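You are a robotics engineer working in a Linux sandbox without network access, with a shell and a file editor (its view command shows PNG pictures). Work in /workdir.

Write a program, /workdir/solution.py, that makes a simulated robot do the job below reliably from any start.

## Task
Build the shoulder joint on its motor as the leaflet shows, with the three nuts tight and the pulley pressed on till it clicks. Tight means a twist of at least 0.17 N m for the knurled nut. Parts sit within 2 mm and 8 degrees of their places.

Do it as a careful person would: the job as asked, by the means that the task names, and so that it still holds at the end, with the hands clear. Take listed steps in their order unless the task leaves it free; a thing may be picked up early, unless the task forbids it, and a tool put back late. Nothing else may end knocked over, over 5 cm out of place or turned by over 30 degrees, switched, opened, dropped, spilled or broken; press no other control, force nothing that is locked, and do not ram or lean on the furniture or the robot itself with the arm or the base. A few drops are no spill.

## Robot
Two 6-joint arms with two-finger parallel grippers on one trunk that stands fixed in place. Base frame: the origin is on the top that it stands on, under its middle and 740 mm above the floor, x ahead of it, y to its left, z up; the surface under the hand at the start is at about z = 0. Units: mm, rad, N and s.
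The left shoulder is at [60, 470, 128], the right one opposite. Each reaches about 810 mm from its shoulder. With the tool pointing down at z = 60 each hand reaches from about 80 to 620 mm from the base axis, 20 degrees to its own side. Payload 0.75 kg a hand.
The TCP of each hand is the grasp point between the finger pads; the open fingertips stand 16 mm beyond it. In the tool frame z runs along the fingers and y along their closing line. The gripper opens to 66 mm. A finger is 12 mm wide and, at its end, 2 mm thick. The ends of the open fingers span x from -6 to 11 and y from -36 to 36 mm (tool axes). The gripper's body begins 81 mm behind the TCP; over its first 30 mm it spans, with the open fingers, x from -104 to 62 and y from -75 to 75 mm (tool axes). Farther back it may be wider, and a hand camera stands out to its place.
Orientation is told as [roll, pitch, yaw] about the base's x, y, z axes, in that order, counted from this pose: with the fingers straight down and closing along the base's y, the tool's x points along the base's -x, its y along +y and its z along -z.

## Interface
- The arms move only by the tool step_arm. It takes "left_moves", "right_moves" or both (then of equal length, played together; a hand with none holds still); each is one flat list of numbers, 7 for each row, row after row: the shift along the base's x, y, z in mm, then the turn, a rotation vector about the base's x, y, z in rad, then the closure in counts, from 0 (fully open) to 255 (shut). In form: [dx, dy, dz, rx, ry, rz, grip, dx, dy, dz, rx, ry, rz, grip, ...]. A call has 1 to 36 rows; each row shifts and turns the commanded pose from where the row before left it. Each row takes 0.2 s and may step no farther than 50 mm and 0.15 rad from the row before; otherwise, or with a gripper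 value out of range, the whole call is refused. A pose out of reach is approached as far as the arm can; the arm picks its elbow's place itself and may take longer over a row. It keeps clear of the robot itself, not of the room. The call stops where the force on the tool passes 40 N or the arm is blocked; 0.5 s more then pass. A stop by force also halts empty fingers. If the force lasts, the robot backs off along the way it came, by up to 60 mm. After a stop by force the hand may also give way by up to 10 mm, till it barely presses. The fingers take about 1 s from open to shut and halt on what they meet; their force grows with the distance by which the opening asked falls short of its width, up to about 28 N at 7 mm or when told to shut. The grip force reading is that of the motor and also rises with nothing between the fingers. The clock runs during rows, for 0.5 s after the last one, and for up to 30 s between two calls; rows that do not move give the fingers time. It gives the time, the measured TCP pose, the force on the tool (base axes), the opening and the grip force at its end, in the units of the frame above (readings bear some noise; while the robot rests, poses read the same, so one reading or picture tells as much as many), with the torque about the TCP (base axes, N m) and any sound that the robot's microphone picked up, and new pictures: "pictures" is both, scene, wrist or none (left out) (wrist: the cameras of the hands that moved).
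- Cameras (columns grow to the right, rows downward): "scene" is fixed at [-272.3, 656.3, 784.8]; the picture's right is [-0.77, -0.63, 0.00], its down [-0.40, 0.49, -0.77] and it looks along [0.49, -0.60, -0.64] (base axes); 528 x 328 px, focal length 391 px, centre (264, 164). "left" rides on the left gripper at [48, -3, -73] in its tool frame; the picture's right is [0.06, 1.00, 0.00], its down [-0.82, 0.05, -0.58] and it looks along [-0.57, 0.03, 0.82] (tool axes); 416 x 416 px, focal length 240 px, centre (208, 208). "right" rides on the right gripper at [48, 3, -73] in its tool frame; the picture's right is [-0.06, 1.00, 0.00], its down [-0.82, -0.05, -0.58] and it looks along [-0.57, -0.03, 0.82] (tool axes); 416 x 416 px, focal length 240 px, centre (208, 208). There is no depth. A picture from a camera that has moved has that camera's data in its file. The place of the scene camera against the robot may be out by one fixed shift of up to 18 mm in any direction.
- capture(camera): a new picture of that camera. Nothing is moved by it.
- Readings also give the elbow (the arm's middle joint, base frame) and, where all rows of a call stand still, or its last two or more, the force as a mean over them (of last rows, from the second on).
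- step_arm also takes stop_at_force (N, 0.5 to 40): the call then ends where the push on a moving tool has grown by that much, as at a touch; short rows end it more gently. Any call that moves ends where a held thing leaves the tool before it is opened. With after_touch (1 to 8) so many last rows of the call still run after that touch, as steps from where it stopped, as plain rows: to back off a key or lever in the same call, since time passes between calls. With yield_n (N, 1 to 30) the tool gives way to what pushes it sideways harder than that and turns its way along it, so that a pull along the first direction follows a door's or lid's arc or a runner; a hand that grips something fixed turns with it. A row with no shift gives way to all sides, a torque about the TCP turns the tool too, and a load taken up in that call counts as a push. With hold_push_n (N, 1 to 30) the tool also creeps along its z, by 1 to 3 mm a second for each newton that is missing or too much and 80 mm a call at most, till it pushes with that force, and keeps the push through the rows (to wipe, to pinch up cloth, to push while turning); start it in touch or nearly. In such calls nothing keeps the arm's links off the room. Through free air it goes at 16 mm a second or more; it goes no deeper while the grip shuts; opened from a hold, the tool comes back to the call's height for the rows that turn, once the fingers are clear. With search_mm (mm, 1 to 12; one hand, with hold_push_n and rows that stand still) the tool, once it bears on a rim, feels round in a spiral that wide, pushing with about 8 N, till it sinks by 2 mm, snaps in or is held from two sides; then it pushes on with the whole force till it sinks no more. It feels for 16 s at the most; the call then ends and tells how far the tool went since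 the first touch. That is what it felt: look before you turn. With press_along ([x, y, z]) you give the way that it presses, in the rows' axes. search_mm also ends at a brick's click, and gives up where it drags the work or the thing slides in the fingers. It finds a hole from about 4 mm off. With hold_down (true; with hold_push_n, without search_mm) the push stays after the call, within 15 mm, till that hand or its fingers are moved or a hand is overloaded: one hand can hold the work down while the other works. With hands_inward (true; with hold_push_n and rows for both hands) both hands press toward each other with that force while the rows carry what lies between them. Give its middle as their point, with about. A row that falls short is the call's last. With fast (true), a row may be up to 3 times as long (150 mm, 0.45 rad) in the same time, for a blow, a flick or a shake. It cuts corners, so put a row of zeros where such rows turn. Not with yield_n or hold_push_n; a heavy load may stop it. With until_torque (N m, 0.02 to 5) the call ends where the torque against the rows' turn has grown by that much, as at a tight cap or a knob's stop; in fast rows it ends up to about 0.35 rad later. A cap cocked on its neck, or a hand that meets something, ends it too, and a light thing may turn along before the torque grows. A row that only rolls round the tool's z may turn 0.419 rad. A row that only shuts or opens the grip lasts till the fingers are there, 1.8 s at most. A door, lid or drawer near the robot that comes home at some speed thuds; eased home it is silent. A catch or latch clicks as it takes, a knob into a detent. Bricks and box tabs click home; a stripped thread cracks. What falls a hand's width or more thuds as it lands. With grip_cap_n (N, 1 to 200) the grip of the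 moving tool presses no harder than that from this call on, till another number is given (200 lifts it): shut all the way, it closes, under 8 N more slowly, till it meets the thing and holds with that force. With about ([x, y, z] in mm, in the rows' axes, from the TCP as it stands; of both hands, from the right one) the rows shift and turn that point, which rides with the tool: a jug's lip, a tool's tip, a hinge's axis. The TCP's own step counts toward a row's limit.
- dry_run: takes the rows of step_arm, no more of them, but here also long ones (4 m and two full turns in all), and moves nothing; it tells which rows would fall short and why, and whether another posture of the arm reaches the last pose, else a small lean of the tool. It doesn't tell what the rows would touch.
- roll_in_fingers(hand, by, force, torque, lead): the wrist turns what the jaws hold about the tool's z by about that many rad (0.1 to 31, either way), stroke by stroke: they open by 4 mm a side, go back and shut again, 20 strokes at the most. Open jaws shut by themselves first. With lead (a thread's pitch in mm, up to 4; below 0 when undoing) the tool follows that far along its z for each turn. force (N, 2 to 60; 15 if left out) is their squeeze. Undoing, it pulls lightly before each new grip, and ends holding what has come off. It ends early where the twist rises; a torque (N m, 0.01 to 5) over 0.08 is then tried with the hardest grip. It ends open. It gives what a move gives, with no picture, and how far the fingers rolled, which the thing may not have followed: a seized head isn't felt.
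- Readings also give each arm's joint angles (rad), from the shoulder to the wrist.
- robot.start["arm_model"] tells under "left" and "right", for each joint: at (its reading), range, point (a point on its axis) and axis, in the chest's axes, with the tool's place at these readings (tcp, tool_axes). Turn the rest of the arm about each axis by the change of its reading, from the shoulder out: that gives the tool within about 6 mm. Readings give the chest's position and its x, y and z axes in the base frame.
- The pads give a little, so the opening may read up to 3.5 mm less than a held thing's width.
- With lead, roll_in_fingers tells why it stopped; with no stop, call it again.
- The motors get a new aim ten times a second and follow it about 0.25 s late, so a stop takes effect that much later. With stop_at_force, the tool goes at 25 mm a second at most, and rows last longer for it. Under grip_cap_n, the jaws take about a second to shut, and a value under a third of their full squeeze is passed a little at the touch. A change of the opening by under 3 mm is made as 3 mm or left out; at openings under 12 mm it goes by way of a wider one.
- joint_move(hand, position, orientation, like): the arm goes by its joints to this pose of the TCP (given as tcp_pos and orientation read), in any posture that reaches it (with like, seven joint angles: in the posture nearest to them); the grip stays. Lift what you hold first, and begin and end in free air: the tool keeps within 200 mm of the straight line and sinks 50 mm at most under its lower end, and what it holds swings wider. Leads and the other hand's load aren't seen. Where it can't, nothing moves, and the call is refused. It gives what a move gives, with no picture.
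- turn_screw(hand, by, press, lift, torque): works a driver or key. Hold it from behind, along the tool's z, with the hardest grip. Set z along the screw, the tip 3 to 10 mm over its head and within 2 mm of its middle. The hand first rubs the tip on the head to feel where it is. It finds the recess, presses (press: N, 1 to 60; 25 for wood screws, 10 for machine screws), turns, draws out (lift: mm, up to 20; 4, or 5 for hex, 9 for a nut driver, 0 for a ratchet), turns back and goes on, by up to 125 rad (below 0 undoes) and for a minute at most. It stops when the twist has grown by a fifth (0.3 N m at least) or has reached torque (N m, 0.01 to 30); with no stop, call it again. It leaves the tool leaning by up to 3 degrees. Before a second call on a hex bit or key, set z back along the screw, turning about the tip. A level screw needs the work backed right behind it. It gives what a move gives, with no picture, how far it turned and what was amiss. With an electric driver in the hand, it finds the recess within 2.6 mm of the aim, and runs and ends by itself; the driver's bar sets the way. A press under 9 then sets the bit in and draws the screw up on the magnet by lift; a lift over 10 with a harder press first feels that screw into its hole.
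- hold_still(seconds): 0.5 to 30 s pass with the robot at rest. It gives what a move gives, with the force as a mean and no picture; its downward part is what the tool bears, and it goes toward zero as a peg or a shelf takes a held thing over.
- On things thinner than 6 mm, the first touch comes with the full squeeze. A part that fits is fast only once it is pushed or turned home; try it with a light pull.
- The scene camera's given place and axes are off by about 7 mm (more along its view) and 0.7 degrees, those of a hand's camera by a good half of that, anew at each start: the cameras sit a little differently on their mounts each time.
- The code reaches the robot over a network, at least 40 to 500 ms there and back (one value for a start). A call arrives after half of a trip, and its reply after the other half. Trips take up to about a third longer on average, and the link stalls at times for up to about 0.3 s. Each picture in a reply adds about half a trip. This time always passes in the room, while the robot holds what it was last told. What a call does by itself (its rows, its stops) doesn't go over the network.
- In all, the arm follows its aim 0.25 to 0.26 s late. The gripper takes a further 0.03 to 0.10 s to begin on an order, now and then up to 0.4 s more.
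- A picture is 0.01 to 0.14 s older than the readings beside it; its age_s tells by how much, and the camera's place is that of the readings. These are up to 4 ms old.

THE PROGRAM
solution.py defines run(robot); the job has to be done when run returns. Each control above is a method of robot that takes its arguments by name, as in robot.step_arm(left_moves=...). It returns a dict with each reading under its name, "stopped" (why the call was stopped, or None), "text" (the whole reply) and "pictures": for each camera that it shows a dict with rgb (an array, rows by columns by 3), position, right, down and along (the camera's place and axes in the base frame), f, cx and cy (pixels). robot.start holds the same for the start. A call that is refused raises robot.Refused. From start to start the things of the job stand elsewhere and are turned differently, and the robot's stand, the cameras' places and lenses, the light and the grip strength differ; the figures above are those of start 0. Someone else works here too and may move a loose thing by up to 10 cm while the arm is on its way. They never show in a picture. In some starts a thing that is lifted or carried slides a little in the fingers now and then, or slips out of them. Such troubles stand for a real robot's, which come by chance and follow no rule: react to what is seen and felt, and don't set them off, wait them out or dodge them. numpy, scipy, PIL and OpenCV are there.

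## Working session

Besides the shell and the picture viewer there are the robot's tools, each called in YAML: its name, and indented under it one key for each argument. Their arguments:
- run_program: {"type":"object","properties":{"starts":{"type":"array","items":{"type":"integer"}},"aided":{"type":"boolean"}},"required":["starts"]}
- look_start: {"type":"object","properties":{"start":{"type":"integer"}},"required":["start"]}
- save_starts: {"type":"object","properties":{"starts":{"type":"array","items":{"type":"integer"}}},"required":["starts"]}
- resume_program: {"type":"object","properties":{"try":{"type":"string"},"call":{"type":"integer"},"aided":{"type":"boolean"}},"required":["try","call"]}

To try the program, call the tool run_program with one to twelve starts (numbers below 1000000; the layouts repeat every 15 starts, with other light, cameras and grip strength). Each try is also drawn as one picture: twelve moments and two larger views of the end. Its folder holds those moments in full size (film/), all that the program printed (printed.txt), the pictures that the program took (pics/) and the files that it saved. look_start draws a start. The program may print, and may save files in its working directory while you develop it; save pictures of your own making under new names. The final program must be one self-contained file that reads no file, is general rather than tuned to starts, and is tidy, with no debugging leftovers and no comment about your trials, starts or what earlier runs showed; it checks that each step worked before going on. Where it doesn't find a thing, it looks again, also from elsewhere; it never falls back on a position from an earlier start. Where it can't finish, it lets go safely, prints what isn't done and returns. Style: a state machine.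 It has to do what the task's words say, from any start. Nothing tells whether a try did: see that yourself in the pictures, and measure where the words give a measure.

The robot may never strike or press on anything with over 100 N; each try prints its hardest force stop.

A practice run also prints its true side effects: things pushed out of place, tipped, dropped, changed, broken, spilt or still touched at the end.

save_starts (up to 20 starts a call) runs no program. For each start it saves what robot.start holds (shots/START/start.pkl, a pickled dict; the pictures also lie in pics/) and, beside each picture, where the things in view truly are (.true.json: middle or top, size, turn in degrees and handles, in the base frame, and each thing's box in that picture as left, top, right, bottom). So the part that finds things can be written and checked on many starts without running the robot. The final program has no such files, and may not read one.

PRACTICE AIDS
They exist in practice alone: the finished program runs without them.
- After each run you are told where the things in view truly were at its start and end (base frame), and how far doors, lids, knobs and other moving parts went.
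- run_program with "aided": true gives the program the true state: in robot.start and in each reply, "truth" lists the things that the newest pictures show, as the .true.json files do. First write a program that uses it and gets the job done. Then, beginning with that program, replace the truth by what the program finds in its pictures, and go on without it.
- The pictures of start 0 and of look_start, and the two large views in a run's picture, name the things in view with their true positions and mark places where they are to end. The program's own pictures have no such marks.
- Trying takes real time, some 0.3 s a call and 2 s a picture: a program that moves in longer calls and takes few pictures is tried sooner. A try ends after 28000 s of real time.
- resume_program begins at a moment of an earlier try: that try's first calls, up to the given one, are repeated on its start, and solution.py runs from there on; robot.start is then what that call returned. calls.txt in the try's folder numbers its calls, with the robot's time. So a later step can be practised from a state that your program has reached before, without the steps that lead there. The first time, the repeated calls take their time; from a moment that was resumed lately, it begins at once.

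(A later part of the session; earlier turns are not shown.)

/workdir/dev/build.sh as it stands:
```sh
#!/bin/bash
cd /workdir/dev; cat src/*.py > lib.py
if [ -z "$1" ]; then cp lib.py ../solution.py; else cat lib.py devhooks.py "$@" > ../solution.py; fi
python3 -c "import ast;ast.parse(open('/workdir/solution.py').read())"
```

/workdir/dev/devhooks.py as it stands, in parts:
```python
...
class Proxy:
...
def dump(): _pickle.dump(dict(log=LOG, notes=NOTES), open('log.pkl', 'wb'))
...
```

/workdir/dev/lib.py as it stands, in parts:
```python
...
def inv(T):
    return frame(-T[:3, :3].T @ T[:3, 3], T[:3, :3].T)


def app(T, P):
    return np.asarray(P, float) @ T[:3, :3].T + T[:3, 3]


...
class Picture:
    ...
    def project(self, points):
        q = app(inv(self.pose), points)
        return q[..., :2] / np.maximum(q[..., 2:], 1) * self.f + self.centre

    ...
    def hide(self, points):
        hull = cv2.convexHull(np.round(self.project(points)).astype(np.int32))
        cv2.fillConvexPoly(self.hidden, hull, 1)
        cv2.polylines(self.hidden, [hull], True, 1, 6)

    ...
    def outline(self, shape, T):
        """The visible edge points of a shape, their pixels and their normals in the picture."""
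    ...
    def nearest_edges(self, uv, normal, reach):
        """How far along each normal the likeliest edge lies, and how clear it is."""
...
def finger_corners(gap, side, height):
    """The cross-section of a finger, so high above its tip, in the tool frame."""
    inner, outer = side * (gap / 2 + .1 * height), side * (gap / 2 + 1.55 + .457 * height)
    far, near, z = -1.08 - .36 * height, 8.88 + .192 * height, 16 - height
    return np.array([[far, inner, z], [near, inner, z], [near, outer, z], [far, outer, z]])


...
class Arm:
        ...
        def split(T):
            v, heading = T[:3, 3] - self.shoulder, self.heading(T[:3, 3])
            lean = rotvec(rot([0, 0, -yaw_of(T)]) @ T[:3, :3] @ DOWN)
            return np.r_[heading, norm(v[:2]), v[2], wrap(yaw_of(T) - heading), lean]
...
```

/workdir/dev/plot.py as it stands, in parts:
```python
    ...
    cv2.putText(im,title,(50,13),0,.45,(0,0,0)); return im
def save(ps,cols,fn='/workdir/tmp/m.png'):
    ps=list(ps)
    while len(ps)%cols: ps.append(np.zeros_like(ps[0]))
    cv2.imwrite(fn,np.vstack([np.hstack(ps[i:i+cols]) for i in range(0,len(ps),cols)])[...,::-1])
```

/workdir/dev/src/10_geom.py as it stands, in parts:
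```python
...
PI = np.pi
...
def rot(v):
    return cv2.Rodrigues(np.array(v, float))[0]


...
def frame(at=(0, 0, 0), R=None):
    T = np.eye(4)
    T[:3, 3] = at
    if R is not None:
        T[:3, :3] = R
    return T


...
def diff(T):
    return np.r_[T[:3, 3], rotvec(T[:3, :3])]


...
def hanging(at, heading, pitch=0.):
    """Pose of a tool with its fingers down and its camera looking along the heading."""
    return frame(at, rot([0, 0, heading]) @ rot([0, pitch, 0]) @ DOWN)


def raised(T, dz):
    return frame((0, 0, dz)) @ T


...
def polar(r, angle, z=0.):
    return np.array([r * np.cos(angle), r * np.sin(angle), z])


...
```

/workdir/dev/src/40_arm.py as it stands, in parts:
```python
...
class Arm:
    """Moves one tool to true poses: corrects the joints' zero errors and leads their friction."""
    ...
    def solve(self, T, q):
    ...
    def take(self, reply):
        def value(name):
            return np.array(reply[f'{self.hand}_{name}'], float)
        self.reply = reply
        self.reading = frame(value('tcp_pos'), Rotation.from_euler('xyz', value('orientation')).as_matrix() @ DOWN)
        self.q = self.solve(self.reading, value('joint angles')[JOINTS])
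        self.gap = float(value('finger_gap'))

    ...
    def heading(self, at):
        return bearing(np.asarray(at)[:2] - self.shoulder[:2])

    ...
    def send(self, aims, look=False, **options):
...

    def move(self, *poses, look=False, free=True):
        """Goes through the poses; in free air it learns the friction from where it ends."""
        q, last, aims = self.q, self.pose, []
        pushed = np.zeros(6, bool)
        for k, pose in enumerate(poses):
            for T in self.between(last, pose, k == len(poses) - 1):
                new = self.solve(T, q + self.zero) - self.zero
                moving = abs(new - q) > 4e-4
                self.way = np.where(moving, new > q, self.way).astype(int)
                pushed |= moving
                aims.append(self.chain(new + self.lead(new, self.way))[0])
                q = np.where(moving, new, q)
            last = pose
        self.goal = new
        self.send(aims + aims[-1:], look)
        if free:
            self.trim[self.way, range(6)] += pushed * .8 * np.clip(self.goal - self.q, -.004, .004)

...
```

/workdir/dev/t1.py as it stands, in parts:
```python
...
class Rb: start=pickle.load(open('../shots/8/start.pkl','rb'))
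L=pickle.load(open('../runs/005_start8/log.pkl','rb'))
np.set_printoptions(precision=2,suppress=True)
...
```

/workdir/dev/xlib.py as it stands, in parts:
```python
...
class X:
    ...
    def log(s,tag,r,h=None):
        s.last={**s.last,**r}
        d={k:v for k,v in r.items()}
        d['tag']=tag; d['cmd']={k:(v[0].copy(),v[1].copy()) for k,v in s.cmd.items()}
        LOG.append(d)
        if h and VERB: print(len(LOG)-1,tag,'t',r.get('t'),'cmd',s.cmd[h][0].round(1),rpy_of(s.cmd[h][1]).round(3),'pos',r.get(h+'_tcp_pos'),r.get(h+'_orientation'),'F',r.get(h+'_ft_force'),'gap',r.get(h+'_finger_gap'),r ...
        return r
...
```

```bash
cd /workdir/dev; cat > ld.py <<'E'
from lib import *
import pickle,glob,json,time
from PIL import Image
np.set_printoptions(precision=2,suppress=True,linewidth=220)
class Run:
    def __init__(s,name):
        s.dir=sorted(glob.glob(f'/workdir/runs/{name}*'))[0];d=pickle.load(open(s.dir+'/log.pkl','rb'));s.log,s.notes=d['log'],d['notes']
        s.files=sorted(glob.glob(s.dir+'/pics/*.png'))
    def tags(s,tag,**k): return [n for n in s.notes if n['tag']==tag and all(n.get(a)==b for a,b in k.items())]
    def pic(s,n,masked=True):
        note=[x for x in s.tags('pic') if x['n']==n][-1]
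        p=Picture(dict(rgb=np.array(Image.open(f"{s.dir}/pics/{n:03d}_{note['hand']}.png").convert('RGB')),f=note['f'],cx=208,cy=208),note['pose']);p.note=note;p.n=n
        p.tool=note['pose']@inv(note['mount'])
        for side in(-1,1)*masked: p.hide(app(p.tool,np.vstack([finger_corners(note['gap'],side,h) for h in(0,74)])))
        return p
def draw(p,items=(),scale=3,at=None,half=70,mask=False):
    im=np.clip(p.image,0,255).astype(np.uint8)
    if mask: im=np.where(p.hidden[...,None]>0,im//2+np.array([0,0,90],np.uint8),im)
    im=cv2.resize(im,None,fx=scale,fy=scale,interpolation=cv2.INTER_CUBIC)
    for shape,T in items:
        P,uv,n=p.outline(shape,T)
        if len(P)==0: continue
        d,w=p.nearest_edges(uv,n,.8);w=w*np.exp(-(d/.85)**2)
        for q,k in zip(uv,w): im[tuple(np.round((q+.5)*scale-.5).astype(int)[::-1])]=(255*(1-k),255*k,0)
    if at is not None:
        u,v=np.round(p.project(np.array(at,float))*scale).astype(int);h=int(half*scale);im=np.pad(im,((h,h),(h,h),(0,0)));u=np.clip(u,0,416*scale);v=np.clip(v,0,416*scale);im=im[v:v+2*h,u:u+2*h]
    im=np.ascontiguousarray(im[::-1,::-1]);cv2.putText(im,str(getattr(p,'n','')),(3,14),0,.5,(255,255,0));return im
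def sheet(ims,cols,fn='/workdir/tmp/m.png'):
    ims=list(ims);h=max(i.shape[0] for i in ims);w=max(i.shape[1] for i in ims);ims=[np.pad(i,((0,h-i.shape[0]),(0,w-i.shape[1]),(0,0))) for i in ims]
    while len(ims)%cols: ims.append(np.zeros_like(ims[0]))
    cv2.imwrite(fn,np.vstack([np.hstack(ims[i:i+cols]) for i in range(0,len(ims),cols)])[...,::-1])
E
cat > t2.py <<'E'
from ld import *
for s in(8,4):
    R=Run(f'007_start{s}');print([l for l in R.log[-1]['reply']['text'].split('\n') if 'reach' in l],R.log[-1]['reply']['left_tcp_pos'],R.log[-1]['reply']['left_joint angles'])
R=Run('007_start0');print([f.split('/')[-1] for f in R.files[:12]],[n['n'] for n in R.tags('pic')][:9])
for n in R.tags('move')[:48]: print(n['n'],n['miss'],'err',(n['goal']-n['q'])*1e3,'dq',np.round((n['goal']-n['q0'])*1e3),'trim',n['trim'][n['way'],range(6)]*1e3)
E
python3 t2.py
```

```text
["left hand out of reach, approached as far as the arm can: row 8 (row 8: the arm would meet the robot's body; short by 2.0 mm and 0.105 rad)"] [99.2, 339.1, 82.8] [1.325, -0.686, 0.0, 2.651, -0.033, 1.159, 0.543]
["left hand out of reach, approached as far as the arm can: row 9 (row 9: the arm would meet the robot's body; short by 1.0 mm and 0.052 rad)"] [113.8, 333.6, 80.9] [1.215, -0.597, 0.0, 2.613, -0.014, 1.15, 0.771]
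['000_left.png', '000_right.png', '000_scene.png', '003_left.png', '006_left.png', '008_left.png', '009_left.png', '011_left.png', '012_left.png', '014_left.png', '015_left.png', '017_left.png'] [3, 5, 7, 8, 9, 10, 11, 12, 13]
8 [0.8  0.37 0.88] err [-0.01 -3.73  2.71 -4.02 -2.96  3.73] dq [ 399.  588. -690.   -0.   86.   -1.] trim [-0.01 -2.99  2.17  0.   -2.37  2.99]
9 [ 0.92 -0.4  -0.27] err [-1.03  4.83 -6.83 -1.4   5.05 -3.96] dq [  19.   94.   88.    4. -145.    2.] trim [-0.84  0.21 -3.2  -1.12  3.2  -3.17]
10 [ 0.59 -0.01  0.38] err [-1.55  0.56 -2.2   0.93  1.81  5.11] dq [  26.   81. -102.    0.   26. 1220.] trim [-2.07  0.66  0.41 -0.38 -0.92  0.03]
11 [ 1.32 -0.23 -1.46] err [ -2.96   0.5    5.55   0.85 -10.93  -9.05] dq [  -30.  -298.   550.     1.  -553. -1197.] trim [-2.36  0.4   0.    0.3   0.   -0.21]
12 [-1.92  0.23 -0.38] err [ 2.89 -4.37  8.46  1.67 -5.96 -4.4 ] dq [  -42.   279.  -514.     4.   530. -1244.] trim [ 0.24 -2.54  3.61  1.34 -4.12 -3.41]
13 [-1.52  0.56 -0.75] err [ 2.33 -4.29 10.05  0.88 -5.64 -1.39] dq [  39.  151. -239.    4.  237. 1232.] trim [-0.5  -5.74  6.81  1.   -7.32 -1.08]
14 [0.78 1.6  0.02] err [-2.1  -4.72  7.62 -2.41 -2.73  7.69] dq [-253. -201.   14.    0.  156.   -3.] trim [-2.19 -2.8  10.01  1.   -9.51 -0.21]
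15 [-0.03 -0.53 -2.2 ] err [-0.48  4.14  2.87  0.84 -3.74 -4.64] dq [ 504. -502.  700.   -2. -197.    9.] trim [-0.15  0.4   2.3   2.01 -2.99 -4.28]
16 [ 0.32 -0.2   0.13] err [ 2.71  1.4  -2.02 -4.24  0.88  7.07] dq [-881.   -1.    9.    1.   -5.   -5.] trim [-0.02  1.52  0.68 -2.2  -2.29  2.99]
17 [-0.35  1.89  0.23] err [-1.   -6.2   4.06  0.21  2.42 -1.47] dq [ 614. -366.  349.   -4.   17.    9.] trim [-0.95 -1.68  3.88  2.18 -7.57 -5.45]
18 [-0.05 -0.41 -0.96] err [-0.29  1.83  0.77  1.97 -3.32 -2.72] dq [-306.  699. -252.   -0. -567.   -2.] trim [-0.25 -4.27  4.49  3.76 -4.94  0.81]
19 [ 1.8   0.09 -0.47] err [-3.03  3.94 -4.32 -1.47  1.31  2.57] dq [ -8.  20. -27.   3.   6. 989.] trim [-2.68 -1.12  6.81 -3.37 -6.52 -3.4 ]
20 [ 0.92 -0.76 -1.62] err [-1.54  9.39 -8.36  1.41  4.87 -7.72] dq [    8.    -4.     8.    -3.    -3. -1986.] trim [-2.18  1.52  1.29  4.88 -1.74 -2.39]
21 [-0.17 -0.6  -0.61] err [-0.55  5.57 -6.57  3.29  5.06  2.3 ] dq [  -6.  371. -543.    4.  628.  987.] trim [-3.12  2.08  3.61 -0.74 -3.32 -1.56]
22 [ 0.64 -0.39 -0.32] err [ 0.39 -0.48  1.9  -2.51 -6.   -2.43] dq [   1. -354.  525.    2. -617.    3.] trim [-1.87  1.13  2.81 -2.75 -4.94 -3.5 ]
23 [ 1.26 -0.77  0.68] err [-0.31  0.04 -2.6  -2.64 -2.01 -2.87] dq [  0.   4.   6.  -3. -15.  -2.] trim [-1.87  2.11  0.73  2.77 -6.55 -4.68]
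24 [-0.3   0.97  0.54] err [-1.17 -4.13  4.37  1.13 -0.99  2.78] dq [-0.  0. -3. -3. -2. -3.] trim [-1.87  2.11  6.81  3.67 -7.34 -2.46]
25 [-1.25  0.62 -0.9 ] err [1.63 0.45 2.64 0.2  1.18 2.97] dq [-1. -4.  4.  1. -1.  3.] trim [-1.81  1.49  2.84 -2.59 -6.4  -1.12]
26 [ 0.84 -2.76  1.41] err [ 1.13  0.61 -6.19  1.62 -3.13 -3.11] dq [2. 0. 3. 0. 1. 3.] trim [-0.96  2.6  -0.36 -2.59 -5.83 -3.61]
27 [ 0.84 -0.05  1.37] err [-0.72 -2.24 -1.61 -1.98  1.11  8.5 ] dq [ 1.  1. -6.  2. -3. -3.] trim [-1.53  0.8   5.53 -4.18 -5.51  0.74]
28 [ 0.92  1.88 -0.75] err [-6.51 -0.88  3.97  0.93 -0.75 -4.94] dq [ 108. -408.  529.   -2. -123.   11.] trim [-4.73  0.1   2.82  4.42 -6.11 -6.81]
29 [ 0.06 -0.47 -0.15] err [-0.95  2.57 -2.31  2.41  1.09 -2.49] dq [-18.  18. -17.   2.   1. 983.] trim [-2.57  2.15  3.68 -2.25 -4.95 -8.8 ]
30 [ 1.57 -1.94 -0.11] err [-1.7   6.33 -6.62 -0.41 -1.83 -2.54] dq [   15.    -6.     7.     1.     0. -1986.] trim [-6.1   4.69 -0.38  4.09 -4.95 -1.29]
31 [ 0.8   0.26 -0.25] err [-3.53  2.25 -1.65  0.96  1.5   6.41] dq [  -9.  345. -376.    2.  478.  989.] trim [-5.4   3.96  2.36 -1.48 -3.75 -5.6 ]
32 [-1.31  0.04  0.92] err [ 6.55 -6.78  4.   -3.88 -1.77 -0.47] dq [  -2. -335.  365.   -1. -478.    9.] trim [-2.2   1.49  2.81  0.99 -7.52 -5.98]
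33 [-0.46 -1.03  0.15] err [ 1.83  3.42 -4.45  1.99  3.33 -5.97] dq [  7.  -1.   9.  -4. -13.  -0.] trim [-4.63  4.23 -0.39  2.58 -4.86 -4.49]
34 [ 0.62 -0.62 -0.09] err [-0.2  -0.41  0.8  -1.22 -5.11  5.55] dq [ 2.  3. -4.  2.  3. -6.] trim [-4.78  3.63  2.99 -2.46 -6.95 -1.29]
35 [ 0.69 -0.44 -0.03] err [-0.85  2.39 -2.58 -1.01  0.45  6.84] dq [-0. -0.  1. -1. -5.  6.] trim [-4.78  6.14 -2.45  1.77 -4.49 -2.78]
36 [-0.13  0.15 -0.34] err [-1.29  0.22  1.09  2.33 -1.09  1.67] dq [-1.  2. -3. -1.  0.  7.] trim [-3.23  3.81  3.86  3.63 -7.83 -1.44]
37 [-0.63 -0.16  0.57] err [ 3.09 -1.36 -0.74 -1.34  2.44  0.99] dq [-1.  0.  1.  2. -1.  2.] trim [-0.76  3.81 -3.04 -3.53 -2.54 -0.64]
38 [-0.29  0.25 -0.27] err [ 0.12  1.08 -0.37  1.03  1.67 -9.47] dq [ 276.  148. -194.   -1.   47.    1.] trim [-4.68  4.67 -3.34  4.46 -1.2  -3.84]
39 [1.04 1.   0.65] err [-3.74 -2.68  1.04  0.36  2.74  3.63] dq [-10.  19. -24.   2.   7. 980.] trim [-3.75  2.53  4.7  -3.25 -5.64 -0.94]
40 [ 1.13 -0.73  0.72] err [-2.84 -3.    1.15 -0.11 -5.22 -8.15] dq [   10.   -11.    12.    -1.     0. -1982.] trim [-6.95  3.74 -2.42  4.37 -8.84 -4.49]
41 [0.29 1.11 0.83] err [-1.8  -0.63 -0.26  0.63  6.02  2.49] dq [  -9.  330. -418.    2.  531.  985.] trim [-5.2   2.03  4.48 -2.74 -5.64  1.05]
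42 [-2.15 -0.76  0.1 ] err [ 7.51 -2.06  2.32 -1.53 -4.79 -9.  ] dq [  -0. -332.  416.   -1. -529.    4.] trim [-5.2   2.09 -0.57  3.15 -4.4  -2.15]
43 [-2.03 -0.71  0.58] err [ 7.74 -1.26 -0.6  -2.66  0.07 12.97] dq [  8.   3.   7.  -2. -15.  -9.] trim [-3.75  1.02 -1.05  1.02 -4.34 -1.29]
44 [-0.3   0.18 -0.06] err [ 2.34  0.88 -0.95 -2.92  2.39  5.73] dq [ 8. -1. -1. -3.  0. 13.] trim [-1.88  2.79  3.72 -1.31 -4.34  1.05]
45 [-0.22  0.39 -0.36] err [-0.36  0.84  0.3   1.43  1.12 -1.09] dq [ 2.  1. -1. -3.  2.  6.] trim [-2.17  1.69  3.97 -0.17 -4.74  0.18]
46 [ 0.31 -0.73  0.  ] err [ 0.02 -0.7   0.91 -0.97 -4.91  2.38] dq [-0.  1.  0.  1.  1. -1.] trim [-2.17  1.13  3.97 -3.52 -7.94  0.61]
47 [ 0.19  0.03 -0.13] err [-1.82 -0.82  1.6   2.29 -2.51 -4.  ] dq [ 0. -1.  1. -1. -5.  2.] trim [-2.17  2.13  0.23  1.67 -6.35 -3.02]
48 [ 1.53 -0.3  -0.21] err [-7.27  2.14 -1.22  1.27  0.37 -0.37] dq [ 229. -311.  315.    2.   -6.   -1.] trim [-5.37  2.85 -0.74 -2.5  -6.05  0.32]
49 [0.78 1.72 0.2 ] err [-1.18 -0.4  -0.45 -2.44  8.98  1.65] dq [-21.  38.  -7.   2. -30. 986.] trim [-6.14  2.53  3.61 -4.45 -2.85 -1.7 ]
50 [ 1.36 -0.32  0.1 ] err [-5.33 -1.85  1.42 -0.26 -3.07 -2.44] dq [   17.    -9.     8.    -4.     9. -1979.] trim [ -8.57   0.65   0.4    1.46 -10.39  -1.63]
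51 [0.04 1.83 1.16] err [ 1.03 -2.15  1.06 -1.12  8.26  1.38] dq [ -13.  350. -342.    3.  439.  988.] trim [-5.32  0.81  4.45 -5.35 -7.19 -0.59]
52 [-0.02  0.28  0.18] err [ -0.13  -1.69   0.97   0.36   0.14 -11.41] dq [   4. -352.  343.   -3. -433.    5.] trim [-8.67 -0.7   1.18  1.75 -2.74 -3.79]
53 [-0.12 -1.17  1.66] err [ 0.   -6.69 -0.01  0.39 -2.99 -1.17] dq [ -0.   5.   6.   0. -12. -11.] trim [-8.67 -2.39  1.17  1.75 -5.13 -2.57]
54 [ 0.1  -0.15  1.  ] err [-0.96 -3.62 -0.39  0.75  1.3  -0.29] dq [ 0. -7. -0.  0. -3. -1.] trim [-8.67 -3.6   1.17  1.75 -4.09 -2.8 ]
55 [ 0.01  0.48 -1.08] err [ 0.78  5.22 -0.89 -1.01  1.97  4.37] dq [-1. -4. -0.  1.  1. -0.] trim [-4.7  -0.4   1.17 -6.16 -5.62 -2.8 ]
```

```bash
cd /workdir/dev; cat > t3.py <<'E'
from ld import *
np.set_printoptions(formatter={'float':lambda x:'%6.1f'%x})
R=Run('007_start0');M=R.tags('move')
for a,b in zip(M,M[1:]):
    if abs(b['goal']-b['q0']).max()<.03 and b['n']<70:
        rep=R.log[b['n']-1];rows=np.reshape(rep['args'][b['hand']+'_moves'],(-1,7))
        print(b['n'],'dcmd',(b['cmd']-a['cmd'])*1e3,'dq',(b['q']-a['q'])*1e3,'lag',(b['cmd']-b['q'])*1e3,len(rows),'%.1f'%(rep['reply']['t']-R.log[b['n']-2]['reply']['t']))
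print(R.log[25]['reply']['text'])
E
python3 t3.py; cat e3.py | tail -22
```

```text
23 dcmd [   0.3   27.8    6.1   -0.4  -12.0  -10.8] dq [   0.7    3.7    9.1    0.1  -12.8    0.4] lag [   2.3   -3.4    0.7   -0.8   -9.9  -10.3] 3 1.2
24 dcmd [   0.0    0.0  -18.2   -2.1   -1.6   -2.3] dq [   0.9    4.2   -7.0   -3.8   -1.0   -5.6] lag [   1.5   -7.5  -10.5    0.9  -10.5   -6.9] 2 1.0
25 dcmd [ -10.2  -24.0   16.1    0.5   -0.8   11.2] dq [  -2.8   -4.6    1.7    0.9   -2.2   -0.2] lag [  -6.0  -26.9    3.9    0.5   -9.2    4.5] 2 1.0
26 dcmd [  10.2   24.0    2.1    0.2   10.0    2.4] dq [   0.5   -0.2    8.8   -1.4    4.3    6.1] lag [   3.8   -2.8   -2.9    2.0   -3.5    0.8] 2 1.0
27 dcmd [   0.9    0.5  -15.0   -0.0   -9.1  -11.3] dq [   1.9    2.9   -4.6    3.6   -4.2  -11.6] lag [   2.8   -5.1  -13.3   -1.6   -8.3    1.0] 3 1.2
33 dcmd [   8.3    2.8    8.3   -3.1  -12.6   -5.7] dq [   4.7   -4.2   13.6   -5.9  -16.3    5.5] lag [   0.2  -12.6   -1.1   -0.0   -7.2  -12.3] 3 1.3
34 dcmd [   1.5   18.6  -19.5    3.5    9.8   -3.2] dq [   2.0    3.8   -5.2    3.2    8.4  -11.5] lag [  -0.3    2.2  -15.3    0.3   -5.9   -3.9] 3 1.2
35 dcmd [  -0.2  -15.8   16.3   -1.9   -7.1    8.5] dq [   0.7   -2.8    3.4   -0.2   -5.6   -1.3] lag [  -1.1  -10.9   -2.5   -1.4   -7.4    5.9] 3 1.1
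36 dcmd [  -6.4   15.5  -15.6   -0.8    3.9    3.2] dq [   0.4    2.2   -3.7   -3.3    1.5    5.2] lag [  -8.0    2.5  -14.4    1.1   -5.0    3.9] 3 1.3
37 dcmd [  -1.0    0.2   13.6    1.8   -3.5    1.3] dq [  -4.4    1.6    1.8    3.7   -3.5    0.7] lag [  -4.6    1.1   -2.7   -0.8   -5.1    4.6] 2 1.0
43 dcmd [   7.2   22.6    6.6   -1.2  -13.2  -15.5] dq [  -0.2    4.4    7.7    1.1  -14.9  -22.0] lag [   5.3   -2.3   -0.7   -2.5   -7.3    3.5] 3 1.3
44 dcmd [   3.2  -19.0  -13.9   -2.1    0.1   12.3] dq [   5.4   -2.1    0.4    0.3   -2.3    7.2] lag [   3.1  -19.2  -15.0   -4.9   -4.9    8.6] 3 1.2
45 dcmd [   1.9   18.0   -0.8   -2.3    4.7    3.2] dq [   2.7    0.0   -1.3   -4.3    1.3    6.8] lag [   2.3   -1.2  -14.5   -2.9   -1.5    5.0] 2 1.0
46 dcmd [  -0.3    0.7    0.2    4.6    0.9  -12.3] dq [  -0.4    1.5   -0.6    2.4    6.0   -3.5] lag [   2.4   -2.1  -13.6   -0.7   -6.6   -3.9] 2 1.0
47 dcmd [   0.0  -17.9   14.0   -3.4   -5.6   11.5] dq [   1.8    0.1   -0.7   -3.3   -2.4    6.4] lag [   0.5  -20.2    1.1   -0.9   -9.8    1.2] 2 1.0
53 dcmd [  -0.1   21.0    6.3    0.3  -11.9  -11.0] dq [  -0.1   11.5    6.5   -0.0   -8.9  -10.2] lag [  -4.2   -6.2    1.7   -0.9   -8.7   -7.8] 3 1.3
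54 dcmd [   0.0  -15.8   -0.0    0.0   -2.4   -0.9] dq [   1.0   -3.1    0.4   -0.4   -4.3   -0.9] lag [  -5.1  -19.0    1.3   -0.5   -6.8   -7.9] 3 1.2
55 dcmd [  -5.6   -2.9   -0.0   -1.1    3.9   -0.2] dq [  -1.7   -8.8    0.5    1.8   -0.7   -4.7] lag [  -9.0  -13.0    0.8   -3.4   -2.2   -3.4] 2 1.0
56 dcmd [   5.6   15.5  -15.7    1.1    1.6    9.0] dq [   1.5    6.2   -3.8   -1.5    6.6    9.4] lag [  -4.9   -3.6  -11.1   -0.7   -7.3   -3.8] 3 1.2
57 dcmd [  -5.0  -12.3   15.7   -1.9   -4.5   -9.0] dq [  -1.6   -3.8    2.8    1.6   -5.9   -9.5] lag [  -8.3  -12.1    1.8   -4.2   -5.8   -3.3] 2 1.0
63 dcmd [   0.6   15.3    9.8   -2.9  -16.6   -4.7] dq [   1.7    5.8   13.4   -4.6  -21.0   -0.4] lag [  -8.3   -1.7    1.7   -1.4   -5.5  -13.0] 3 1.2
64 dcmd [  -6.8  -10.3  -12.8    1.2    7.2   -3.2] dq [  -0.2   -0.7   -0.1   -0.2    5.9   -7.0] lag [ -14.9  -11.3  -11.0   -0.0   -4.1   -9.2] 2 1.0
65 dcmd [  -0.6   -0.4   -0.5    0.9   -5.3    4.7] dq [  -1.2   -4.4   -1.7    0.7   -2.9   -1.6] lag [ -14.3   -7.3   -9.8    0.2   -6.5   -2.9] 2 1.0
66 dcmd [   6.7    9.8   12.7    0.4   -0.5    2.7] dq [  -0.5    4.1    0.5   -0.7   -4.6    8.8] lag [  -7.1   -1.7    2.4    1.3   -2.4   -8.9] 2 1.0
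67 dcmd [   0.8   -0.2    0.5    1.0    3.0   -5.9] dq [   2.0    1.8    0.4    1.3    2.8   -1.6] lag [  -8.3   -3.7    2.5    1.0   -2.2  -13.2] 3 1.2
t: 71.0
left_tcp_pos: [277.0, 129.2, 65.5]
left_orientation: [-0.01, 0.053, -0.96]
left_ft_force: [0.6, 0.1, 2.2]
left_ft_torque: [-0.07, -0.1, -0.07]
left_finger_gap: 65.8
left_gripper_force: 0.1
left_joint angles: [0.997, 0.298, 0.0, 1.728, 0.014, 1.168, 0.031]
left_elbow: [139.0, 347.9, 396.8]
right_tcp_pos: [275.6, -353.9, 356.6]
right_orientation: [-0.004, 0.011, 0.002]
right_ft_force: [0.3, -0.6, -0.6]
right_ft_torque: [-0.01, 0.03, -0.02]
right_finger_gap: 66.0
right_gripper_force: 0.0
right_joint angles: [0.492, -0.281, 0.0, 1.428, 0.003, 2.007, 0.49]
right_elbow: [37.0, -482.0, 432.9]
left joints allow a turn about the tool's z of: [2.967, -2.967]
chest position: [0.3, -0.2, 128.0]
chest axes: [[1.0, 0.0, 0.0], [0.0, 1.0, 0.0], [0.0, 0.0, 1.0]]
            x.go(h,[m[0],m[1],115],pictures='wrist',tag='mot',still=3)
            if h=='left':
                r=robot.dry_run(left_moves=[-100,0,0,0,0,0,0,0,-300,0,0,0,0,0]); print(r)
                for ax in range(3):
                    for s_,n in ((2,5),(-2,10),(2,5)):
                        for i in range(n):
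                            p=x.cmd[h][0].copy();p[ax]+=s_
                            x.go(h,p,still=1,tag='step%d'%ax,pictures='wrist')
            for dy in (-1.2,-0.6,0.6,1.2):
                x.go(h,[m[0],m[1],115],yawR(yaw+dy),pictures='wrist',tag='mot',still=3)
            for dx,dy in ((45,0),(0,45),(-30,0),(0,-45)):
                x.go(h,[m[0]+dx,m[1]+dy,115],yawR(yaw),pictures='wrist',tag='mot',still=3)
            for pit in (-.3,.3):
                x.go(h,[m[0],m[1],125],yawR(yaw,pit),pictures='wrist',tag='mot',still=3)
            x.go(h,[m[0],m[1]-sg*60,170],yawR(yaw),pictures='wrist',tag='mot',still=3)
            x.go(h,[230,-250*sg,200],yawR(0.9*sg))
        x.go('left',[230,130,230],yawR(-1.57),grip=200)
        x.go('right',[230,10,260],yawR(1.57,-0.9),pictures='wrist',tag='other',still=3)
        x.go('left',R=yawR(0),still=3); x.log('other',robot.capture(camera='right'))
        x.go('left',R=yawR(-0.8),still=3); x.log('other',robot.capture(camera='right'))
    finally:
        x.save()
```

```bash
cd /workdir/dev; cat > t4.py <<'E'
from ld import *
from xlib import ori
np.set_printoptions(formatter={'float':lambda x:'%6.1f'%x})
class Rb: start=pickle.load(open('../shots/8/start.pkl','rb'))
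L=pickle.load(open('../runs/005_start8/log.pkl','rb'));a=Arm(Rb,'left');pq=pc=None
for r in L:
    if r['tag'] in('step1','step2'):
        a.take(r);c=a.solve(frame(*r['cmd']['left']),a.q)
        if pq is not None: print(r['tag'],'dcmd',(c-pc)*1e3,'dq',(a.q-pq)*1e3,'lag',(c-a.q)*1e3,np.array(r['left_ft_force']))
        pq,pc=a.q,c
E
python3 t4.py
```

```text
step1 dcmd [  -1.3   -6.2    9.3   -0.0   -3.1   -1.3] dq [  -2.3    0.1    3.0    0.0   -3.1   -0.4] lag [   3.5  -11.3    6.8  -18.5   -9.7    8.5] [   1.0   -8.6    0.1]
step1 dcmd [  -1.3   -6.2    9.2   -0.0   -3.1   -1.3] dq [   0.4   -1.6    8.0   -1.1   -1.4   -1.3] lag [   1.9  -15.9    8.1  -17.4  -11.4    8.5] [   2.3  -10.4    0.0]
step1 dcmd [  -1.3   -6.2    9.2   -0.0   -3.0   -1.3] dq [  -1.8   -7.7   11.2   -0.0   -3.5   -1.9] lag [   2.4  -14.4    6.0  -17.4  -10.9    9.1] [   2.5  -10.6    0.8]
step1 dcmd [  -1.3   -6.1    9.1   -0.0   -3.0   -1.3] dq [  -0.9   -8.2   12.4    0.0   -5.1   -1.0] lag [   2.0  -12.3    2.8  -17.4   -8.8    8.8] [   2.4  -10.6    0.1]
step1 dcmd [   1.3    6.1   -9.1    0.0    3.0    1.3] dq [  -0.4   -0.6    0.6    0.0    0.0    1.6] lag [   3.7   -5.5   -7.0  -17.4   -5.8    8.5] [   0.5   -2.8   -1.0]
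step1 dcmd [   1.3    6.2   -9.2    0.0    3.0    1.3] dq [  -0.1   -0.2   -0.4   -0.0    1.6   -0.1] lag [   5.1    0.8  -15.7  -17.4   -4.4    9.9] [  -2.6    6.2   -2.9]
step1 dcmd [   1.3    6.2   -9.2    0.0    3.1    1.3] dq [   0.7    0.7   -7.4    0.0    3.6    0.7] lag [   5.7    6.3  -17.6  -17.4   -5.0   10.4] [  -2.3    7.2   -2.7]
step1 dcmd [   1.3    6.2   -9.3    0.0    3.1    1.3] dq [  -0.7    1.9   -9.6    0.0    2.6   -0.7] lag [   7.7   10.5  -17.3  -17.5   -4.5   12.4] [  -2.1    9.1   -2.2]
step1 dcmd [   1.3    6.2   -9.4    0.0    3.2    1.3] dq [   0.6    8.6  -12.5   -0.0    3.9    0.6] lag [   8.4    8.2  -14.2  -17.5   -5.2   13.0] [  -2.2    9.0   -1.4]
step1 dcmd [   1.2    6.2   -9.4    0.0    3.2    1.2] dq [   0.2    5.2   -8.2   -0.0    3.0   -1.8] lag [   9.5    9.2  -15.4  -17.4   -5.1   16.0] [  -2.2    9.9   -3.0]
step1 dcmd [   1.2    6.3   -9.5    0.0    3.2    1.2] dq [  -0.5    6.9   -9.4   -0.0    2.5   -0.5] lag [  11.2    8.5  -15.5  -17.4   -4.3   17.8] [  -1.2    9.8   -1.5]
step1 dcmd [   1.2    6.3   -9.6    0.0    3.3    1.2] dq [  -0.2    6.5   -9.6    2.0    4.1   -0.6] lag [  12.6    8.3  -15.5  -19.4   -5.1   19.6] [  -2.3    9.7   -1.4]
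step1 dcmd [   1.2    6.3   -9.6    0.0    3.3    1.2] dq [   0.1    6.3  -12.4    0.0    5.0    2.2] lag [  13.7    8.2  -12.7  -19.5   -6.8   18.6] [  -1.9    8.1   -1.6]
step1 dcmd [   1.2    6.3   -9.7    0.0    3.4    1.2] dq [   0.1    4.6   -4.9   -0.0    0.3    0.1] lag [  14.8   10.0  -17.6  -19.5   -3.7   19.7] [  -1.7   10.8   -1.5]
step1 dcmd [  -1.2   -6.3    9.7   -0.0   -3.4   -1.2] dq [   0.3    0.2   -0.6    0.0   -1.6    0.3] lag [  13.3    3.5   -7.2  -19.5   -5.6   18.2] [   1.3   -1.1   -0.2]
step1 dcmd [  -1.2   -6.3    9.6   -0.0   -3.3   -1.2] dq [   0.4    0.9   -1.0   -0.0    2.1    0.4] lag [  11.7   -3.7    3.4  -19.5  -11.0   16.6] [   2.2   -6.6    1.8]
step1 dcmd [  -1.2   -6.3    9.6   -0.0   -3.3   -1.2] dq [   0.4   -0.1    7.4   -0.0   -4.3    0.3] lag [  10.1   -9.9    5.6  -19.4  -10.0   15.0] [   3.8   -7.3    0.1]
step1 dcmd [  -1.2   -6.3    9.5   -0.0   -3.2   -1.2] dq [  -0.0   -3.1   12.7   -0.0   -4.6   -0.1] lag [   8.9  -13.1    2.4  -19.4   -8.6   13.9] [   4.3  -10.4    0.9]
step1 dcmd [  -1.2   -6.2    9.4   -0.0   -3.2   -1.2] dq [   0.2   -7.0    7.5    0.0   -0.6    0.2] lag [   7.5  -12.4    4.4  -19.4  -11.2   12.5] [   2.1  -10.4    0.7]
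step2 dcmd [   0.0   -1.8   -4.2    0.0    6.0   -0.0] dq [   0.5   -1.0    1.2   -0.0    1.8    0.5] lag [   7.0  -13.2   -1.1  -19.4   -7.0   12.0] [   2.0   -6.4   -1.7]
step2 dcmd [   0.0   -1.8   -4.3    0.0    6.0   -0.0] dq [  -0.2   -1.2    0.3   -0.2    9.0   -0.0] lag [   7.2  -13.7   -5.6  -19.2  -10.0   12.0] [   0.1   -1.3   -4.1]
step2 dcmd [   0.0   -1.7   -4.3    0.0    6.0   -0.0] dq [  -0.3   -0.2   -1.8   -0.1    4.9   -0.2] lag [   7.5  -15.3   -8.1  -19.2   -8.9   12.2] [  -0.1   -1.0   -4.0]
step2 dcmd [   0.0   -1.7   -4.4    0.0    6.0   -0.0] dq [  -0.1   -0.7   -2.8   -0.0    4.4    0.0] lag [   7.5  -16.3   -9.7  -19.1   -7.3   12.1] [  -0.7    0.3   -5.2]
step2 dcmd [   0.0   -1.6   -4.4    0.0    6.0   -0.0] dq [  -0.1   -3.5   -1.7   -0.0    5.1    0.0] lag [   7.6  -14.5  -12.4  -19.1   -6.4   12.1] [   0.1    1.4   -4.9]
step2 dcmd [  -0.0    1.6    4.4   -0.0   -6.0    0.0] dq [  -0.4    0.4   -2.7    0.0   -0.7   -0.4] lag [   8.0  -13.2   -5.4  -19.1  -11.7   12.5] [   0.5   -3.1   -2.4]
step2 dcmd [  -0.0    1.7    4.4   -0.0   -6.0    0.0] dq [   0.4   -0.6   -0.3    0.2   -8.1    0.2] lag [   7.7  -10.9   -0.7  -19.3   -9.7   12.3] [   1.4   -6.3   -0.2]
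step2 dcmd [  -0.0    1.7    4.3   -0.0   -6.0    0.0] dq [  -0.5   -0.9    1.7    0.1   -5.8   -0.7] lag [   8.2   -8.3    1.9  -19.4  -10.0   13.0] [   1.9   -6.5   -0.1]
step2 dcmd [  -0.0    1.8    4.3   -0.0   -6.0    0.0] dq [   0.0   -1.1    2.0    0.1   -6.9   -0.1] lag [   8.1   -5.4    4.2  -19.5   -9.1   13.1] [   2.4   -7.4    1.1]
step2 dcmd [  -0.0    1.8    4.2   -0.0   -6.0    0.0] dq [  -0.2    0.3    6.8    0.1   -8.1   -0.4] lag [   8.3   -3.9    1.6  -19.6   -7.0   13.5] [   1.7   -6.9    1.5]
step2 dcmd [  -0.0    1.8    4.2   -0.0   -6.0    0.0] dq [  -0.1   -0.5    1.1    0.0   -2.6   -0.2] lag [   8.4   -1.6    4.7  -19.6  -10.4   13.7] [   0.3   -5.1    1.8]
step2 dcmd [  -0.0    1.9    4.1   -0.0   -6.0    0.0] dq [  -0.2    0.7    5.1    0.0   -5.9   -0.3] lag [   8.6   -0.4    3.7  -19.6  -10.5   14.0] [   2.0   -4.8    1.8]
step2 dcmd [  -0.0    1.9    4.1   -0.0   -6.0    0.0] dq [   1.5   -0.6    5.4   -2.0   -8.9    1.9] lag [   7.1    2.1    2.3  -17.7   -7.6   12.1] [   1.3   -4.2    1.6]
step2 dcmd [  -0.0    1.9    4.0   -0.0   -6.0    0.0] dq [  -0.8   -0.0    4.5    0.1   -7.5   -1.0] lag [   7.9    4.0    1.8  -17.7   -6.1   13.0] [   0.4   -2.7    2.8]
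step2 dcmd [  -0.0    2.0    4.0   -0.0   -5.9    0.0] dq [  -0.0    0.2    1.4    0.0   -3.6   -0.1] lag [   8.0    5.8    4.3  -17.8   -8.4   13.2] [   1.6   -2.2    2.8]
step2 dcmd [   0.0   -2.0   -4.0    0.0    5.9   -0.0] dq [   0.3    0.8   -0.1   -0.0    1.4    0.4] lag [   7.7    3.1    0.5  -17.7   -3.8   12.8] [   0.7   -2.6    1.3]
step2 dcmd [   0.0   -1.9   -4.0    0.0    6.0   -0.0] dq [  -1.4   -0.2    0.1    3.0    7.2   -2.1] lag [   9.0    1.3   -3.6  -20.7   -5.1   14.9] [   0.0    2.2   -0.1]
step2 dcmd [   0.0   -1.9   -4.1    0.0    6.0   -0.0] dq [   0.4   -0.5    1.8   -1.1    3.7    0.8] lag [   8.6   -0.1   -9.4  -19.6   -2.8   14.1] [   0.1    1.6   -0.2]
step2 dcmd [   0.0   -1.9   -4.1    0.0    6.0   -0.0] dq [  -0.0    1.3   -4.0   -0.2    9.7   -0.8] lag [   8.7   -3.2   -9.6  -19.4   -6.5   14.9] [  -2.1    6.0   -2.8]
step2 dcmd [   0.0   -1.8   -4.2    0.0    6.0   -0.0] dq [   0.4   -0.2   -0.6   -0.1    4.8    1.6] lag [   8.2   -4.8  -13.1  -19.4   -5.4   13.3] [  -0.9    3.5   -4.3]
```

```bash
cd /workdir/dev; cat > e6.py <<'E'

def run(robot):
    robot = Proxy(robot)
    try:
        arm = Arm(robot, 'left'); T = hanging((170, 30, 250), -1.3)
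        arm.take(robot.joint_move(hand='left', position=T[:3, 3].tolist(), orientation=[0., 0., -1.3])); arm.aim = T
        rad = polar(1, arm.heading(T[:3, 3])); tan = polar(1, arm.heading(T[:3, 3]) + PI / 2); up = np.array([0, 0, 1.])
        def seq(tag, shift, turn, n, rows=1, hold=0, **k):
            for i in range(n):
                aims = [frame(arm.aim[:3, 3] + np.array(shift) * (j + 1) / rows, rot(np.array(turn) * (j + 1) / rows) @ arm.aim[:3, :3]) for j in range(rows)]
                arm.send(aims, **k); note('s', name=tag, q=arm.q, cmd=arm.solve(arm.aim, arm.q), p=arm.reading[:3, 3], t=arm.reply['t'])
                if hold:
                    arm.take(robot.hold_still(seconds=hold)); note('s', name=tag + ' hold', q=arm.q, cmd=arm.solve(arm.aim, arm.q), p=arm.reading[:3, 3], t=arm.reply['t'])
        Z = np.zeros(3)
        seq('pre', Z, up * .03, 1); seq('roll2', Z, up * .002, 10); seq('roll10', Z, up * .01, 10); seq('roll50', Z, up * .05, 6, hold=1); seq('still', Z, Z, 6)
        seq('pre', -up * 20, Z, 1, 4); seq('z1', -up, Z, 12); seq('z.3', -up * .3, Z, 12); seq('z4', -up * 4, Z, 8, hold=1); seq('z4 x4', -up * 4, Z, 8, 4); seq('z2 sf', -up * 2, Z, 8, stop_at_force=30); seq('still', Z, Z, 6)
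        seq('pre', -rad * 12, Z, 1, 4); seq('r1', -rad, Z, 12); seq('r.3', -rad * .3, Z, 12); seq('r.05', -rad * .05, Z, 8)
        seq('pre', tan * 8, Z, 1, 4); seq('t1', tan, Z, 10); seq('t.3', tan * .3, Z, 10)
    finally:
        dump()
E
./build.sh e6.py
```

```text
(no output)
```

run_program:
  starts: [8]
  aided: true

```text
start 8: the program ran to its end; ended at 196 s after 157 calls; force stops 0; side effects: none; picture: runs/008_start8/film.png
truly, at the start (base frame, mm): shoulder motor middle [179.0, 50.0, 43.0], turned -77.0 degrees; brass roller middle [-11.0, 329.0, 19.0], turned -84.0 degrees; brass roller middle [-6.0, 280.0, 19.0], turned -84.0 degrees; brass roller middle [-1.0, 230.0, 19.0], turned -84.0 degrees; brass roller middle [4.0, 180.0, 19.0], turned -84.0 degrees; brass roller middle [39.0, 334.0, 19.0], turned -84.0 degrees; brass roller middle [44.0, 285.0, 19.0], turned -84.0 degrees; spacer sleeve middle [49.0, 235.0, 23.0], turned -84.0 degrees; spacer sleeve middle [54.0, 185.0, 23.0], turned -84.0 degrees; spacer sleeve middle [89.0, 339.0, 23.0], turned -84.0 degrees; nylon washer middle [103.0, 190.0, 17.0], turned -84.0 degrees; orange cam middle [229.0, 187.0, 5.0], turned -106.0 degrees; orange lobed disc middle [36.0, -116.0, 5.0], turned -87.0 degrees; blue cam middle [295.0, 253.0, 5.0], turned -83.0 degrees; blue lobed disc middle [95.0, -254.0, 5.0], turned -91.0 degrees; output hub middle [166.0, -343.0, 27.0], turned -71.0 degrees
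truly, at the end (base frame, mm): shoulder motor middle [179.0, 50.0, 43.0], turned -77.0 degrees; brass roller middle [-11.0, 329.0, 19.0], turned -84.0 degrees; brass roller middle [-6.0, 280.0, 19.0], turned -84.0 degrees; brass roller middle [-1.0, 230.0, 19.0], turned -84.0 degrees; brass roller middle [4.0, 180.0, 19.0], turned -84.0 degrees; brass roller middle [39.0, 334.0, 19.0], turned -84.0 degrees; brass roller middle [44.0, 285.0, 19.0], turned -84.0 degrees; spacer sleeve middle [49.0, 235.0, 23.0], turned -84.0 degrees; spacer sleeve middle [54.0, 185.0, 23.0], turned -84.0 degrees; spacer sleeve middle [89.0, 339.0, 23.0], turned -84.0 degrees; nylon washer middle [103.0, 190.0, 17.0], turned -84.0 degrees; orange cam middle [229.0, 187.0, 5.0], turned -106.0 degrees; orange lobed disc middle [36.0, -116.0, 5.0], turned -87.0 degrees; blue cam middle [295.0, 253.0, 5.0], turned -83.0 degrees; blue lobed disc middle [95.0, -254.0, 5.0], turned -91.0 degrees; output hub middle [166.0, -343.0, 27.0], turned -71.0 degrees
```

```bash
cd /workdir/dev; cat > t5.py <<'E'
from ld import *
import itertools
np.set_printoptions(formatter={'float':lambda x:'%5.1f'%x})
R=Run('008');S=R.tags('s')
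for name,g in itertools.groupby(S,lambda n:n['name'].replace(' hold','')):
    g=list(g);lag=np.array([(n['cmd']-n['q'])*1e3 for n in g])
    if name=='pre':continue
    js=[5] if name[:2]=='ro' else [0,5] if name[0]=='t' else [1,2,4,5] if name=='still' else [1,2,4]
    for j in js: print('%-7s j%d'%(name,j),lag[:,j])
    if name[0]=='z': print('   dz',np.diff([n['p'][2] for n in g]))
E
python3 t5.py
```

```text
roll2   j5 [  5.8   7.7   5.3   7.1   9.2  11.2   6.3   8.3   5.1   7.0]
roll10  j5 [  7.9   9.1   6.9  10.0   5.3   7.0  13.3   8.3  15.1  12.7]
roll50  j5 [  8.9   7.7   7.8   5.5   6.9   6.9  11.0  10.9   7.0   5.2   8.3   6.0]
still   j1 [-13.6 -12.6 -12.5 -12.5 -12.0 -11.9]
still   j2 [-10.0 -11.9 -12.4 -12.4 -13.5 -14.0]
still   j4 [  4.3   5.3   5.6   5.6   6.2   6.6]
still   j5 [  6.0   5.9   5.9   5.9   6.0   6.0]
z1      j1 [-28.9 -26.0 -27.2 -25.4 -25.3 -24.8 -24.3 -25.0 -23.9 -23.7 -25.3 -24.7]
z1      j2 [ -0.2  -6.4  -4.5  -8.3  -7.7  -9.9  -7.2  -2.5 -10.2  -7.2  -6.1  -8.3]
z1      j4 [ -2.2   2.8   2.2   4.2   4.4   5.1   4.7   2.4   4.6   3.2   2.8   5.3]
   dz [ -1.5  -1.0  -1.3  -0.8  -1.4   0.0   0.1  -2.8   0.0  -1.4  -1.4]
z.3     j1 [-22.8 -22.1 -21.8 -21.5 -21.6 -21.7 -21.5 -20.5 -21.3 -21.0 -21.0 -20.7]
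z.3     j2 [-13.9 -14.0 -13.4 -12.6 -11.1  -9.2  -8.3  -8.7  -6.5  -5.9  -5.0  -4.4]
z.3     j4 [  8.1   7.5   6.6   5.5   4.1   2.3   1.1   5.0   2.3   1.5   2.7   1.8]
   dz [  0.0   0.0   0.1   0.1   0.2   0.1   0.0   0.0   0.0   0.0   0.0]
z4      j1 [-21.6 -22.4 -21.6 -22.1 -21.9 -21.4 -22.8 -21.9 -23.4 -23.0 -20.9 -21.5 -20.1 -19.5 -20.1 -18.7]
z4      j2 [ -4.7  -4.0  -1.6  -4.5  -3.2  -7.0  -1.5  -3.4  -1.3  -2.5  -4.4  -4.1  -6.9  -8.6  -2.6  -6.4]
z4      j4 [  3.0   1.5   2.2   3.4   1.8   3.4   1.5   2.6  -0.8   0.1   4.3   2.8   4.2   5.3   2.6   3.2]
   dz [ -0.2  -2.9  -1.1  -3.5  -0.9  -3.0  -0.2  -4.0  -0.2  -3.6  -0.2  -4.2  -0.2  -2.5  -0.5]
z4 x4   j1 [-18.0 -17.6 -16.9 -15.6 -13.4 -12.4 -11.0  -9.9]
z4 x4   j2 [ -4.1   3.9   1.2   0.6  -6.5  -4.0  -0.8  -1.4]
z4 x4   j4 [  0.2  -4.7  -6.2  -1.5  -0.2  -1.9  -3.0  -2.6]
   dz [ -1.4  -4.5  -3.6  -5.1  -2.8  -2.4  -3.7]
z2 sf   j1 [ -8.5  -8.3  -8.0  -8.2  -7.6  -7.3  -9.2  -8.7]
z2 sf   j2 [ -3.2   1.3   1.5   1.0   0.8  -0.6   1.5   0.8]
z2 sf   j4 [ -1.3  -3.2  -3.7  -3.1  -3.5  -2.4  -3.6  -3.3]
   dz [ -0.6  -1.8  -2.2  -1.8  -2.3  -2.2  -2.0]
still   j1 [ -8.8  -9.2  -9.1 -10.5 -10.3 -10.1]
still   j2 [ -3.8  -4.1  -5.1  -4.0  -4.9  -5.9]
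still   j4 [ -1.3  -1.4  -0.6  -2.1  -1.3  -0.6]
still   j5 [  2.9   1.6   1.7   2.3   2.3   2.4]
r1      j1 [-31.2 -28.9 -31.0 -30.8 -28.7 -31.0 -28.5 -27.9 -26.8 -27.1 -25.8 -29.1]
r1      j2 [ -0.3  -0.4   2.0   1.3  -1.4   1.7   0.6  -3.5  -3.9  -5.3  -6.7  -1.9]
r1      j4 [ -0.8  -2.9  -3.2  -2.7  -2.6  -3.4  -4.3  -0.8  -1.5   0.2   0.2  -1.7]
r.3     j1 [-28.1 -29.0 -29.7 -26.6 -26.7 -27.1 -27.7 -29.5 -30.0 -27.2 -27.1 -27.6]
r.3     j2 [ -2.2  -1.3  -0.3  -3.3  -3.1  -2.6  -1.6  -1.8  -1.0  -1.7  -2.0  -0.9]
r.3     j4 [ -1.9  -2.4  -2.7  -2.4  -0.7  -0.8  -1.1  -0.9  -1.2  -3.2  -1.4  -1.9]
r.05    j1 [-27.4 -27.3 -27.0 -26.8 -26.7 -26.5 -26.7 -26.4]
r.05    j2 [ -1.2  -1.4  -1.4  -1.8  -2.5  -2.6  -2.3  -2.7]
r.05    j4 [ -1.8  -1.8  -2.0  -1.9  -1.2  -1.4  -1.5  -1.3]
t1      j0 [ -7.4  -7.3  -5.9  -5.8  -4.5  -3.8  -4.9  -5.9  -5.4  -5.5]
t1      j5 [ -5.9  -5.8  -4.4  -4.3  -3.1  -2.0  -3.0  -4.1  -4.8  -4.9]
t.3     j0 [ -6.4  -6.1  -6.8  -6.5  -7.0  -7.4  -7.4  -7.2  -6.0  -6.0]
t.3     j5 [ -5.0  -4.3  -5.0  -4.9  -5.4  -5.8  -5.8  -5.5  -4.4  -4.4]
```

```bash
cd /workdir/dev; python3 - <<'E'
s=open('src/40_arm.py').read()
s=s.replace("def move(self, *poses, look=False, free=True):","def move(self, *poses, look=False, free=True, **options):").replace("self.send(aims + aims[-1:], look)","self.send(aims + aims[-1:], look, **options)")
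open('src/40_arm.py','w').write(s)
s=open('e6.py').read()
i=s.index("        seq('pre', Z, up * .03")
s=s[:i]+'''        k = dict(stop_at_force=40)
        seq('pre', Z, up * .03, 1); seq('roll2', Z, up * .002, 10, **k); seq('roll10', Z, up * .01, 10, **k)
        seq('pre', -up * 60, Z, 1, 6); seq('z1', -up, Z, 12, **k); seq('z.3', -up * .3, Z, 12, **k); seq('z4', -up * 4, Z, 8, hold=1, **k)
        seq('pre', -rad * 12, Z, 1, 4); seq('r1', -rad, Z, 12, **k); seq('r.3', -rad * .3, Z, 12, **k)
        seq('pre', tan * 8, Z, 1, 4); seq('t1', tan, Z, 10, **k); seq('t.3', tan * .3, Z, 10, **k)
        rng = np.random.default_rng(0)
        for i in range(8):
            T = hanging((170 + rng.uniform(-30, 30), 30 + rng.uniform(-30, 30), 130), -1.3 + rng.uniform(-1, 1))
            arm.move(raised(T, 30), raised(T, 12))
            for dz in (8, 5, 3, 1.5, 0, 0, -3, -8, -16): arm.move(raised(T, dz), **k)
    finally:
        dump()
'''
open('e7.py','w').write(s)
E
./build.sh e7.py
```

```text
(no output)
```

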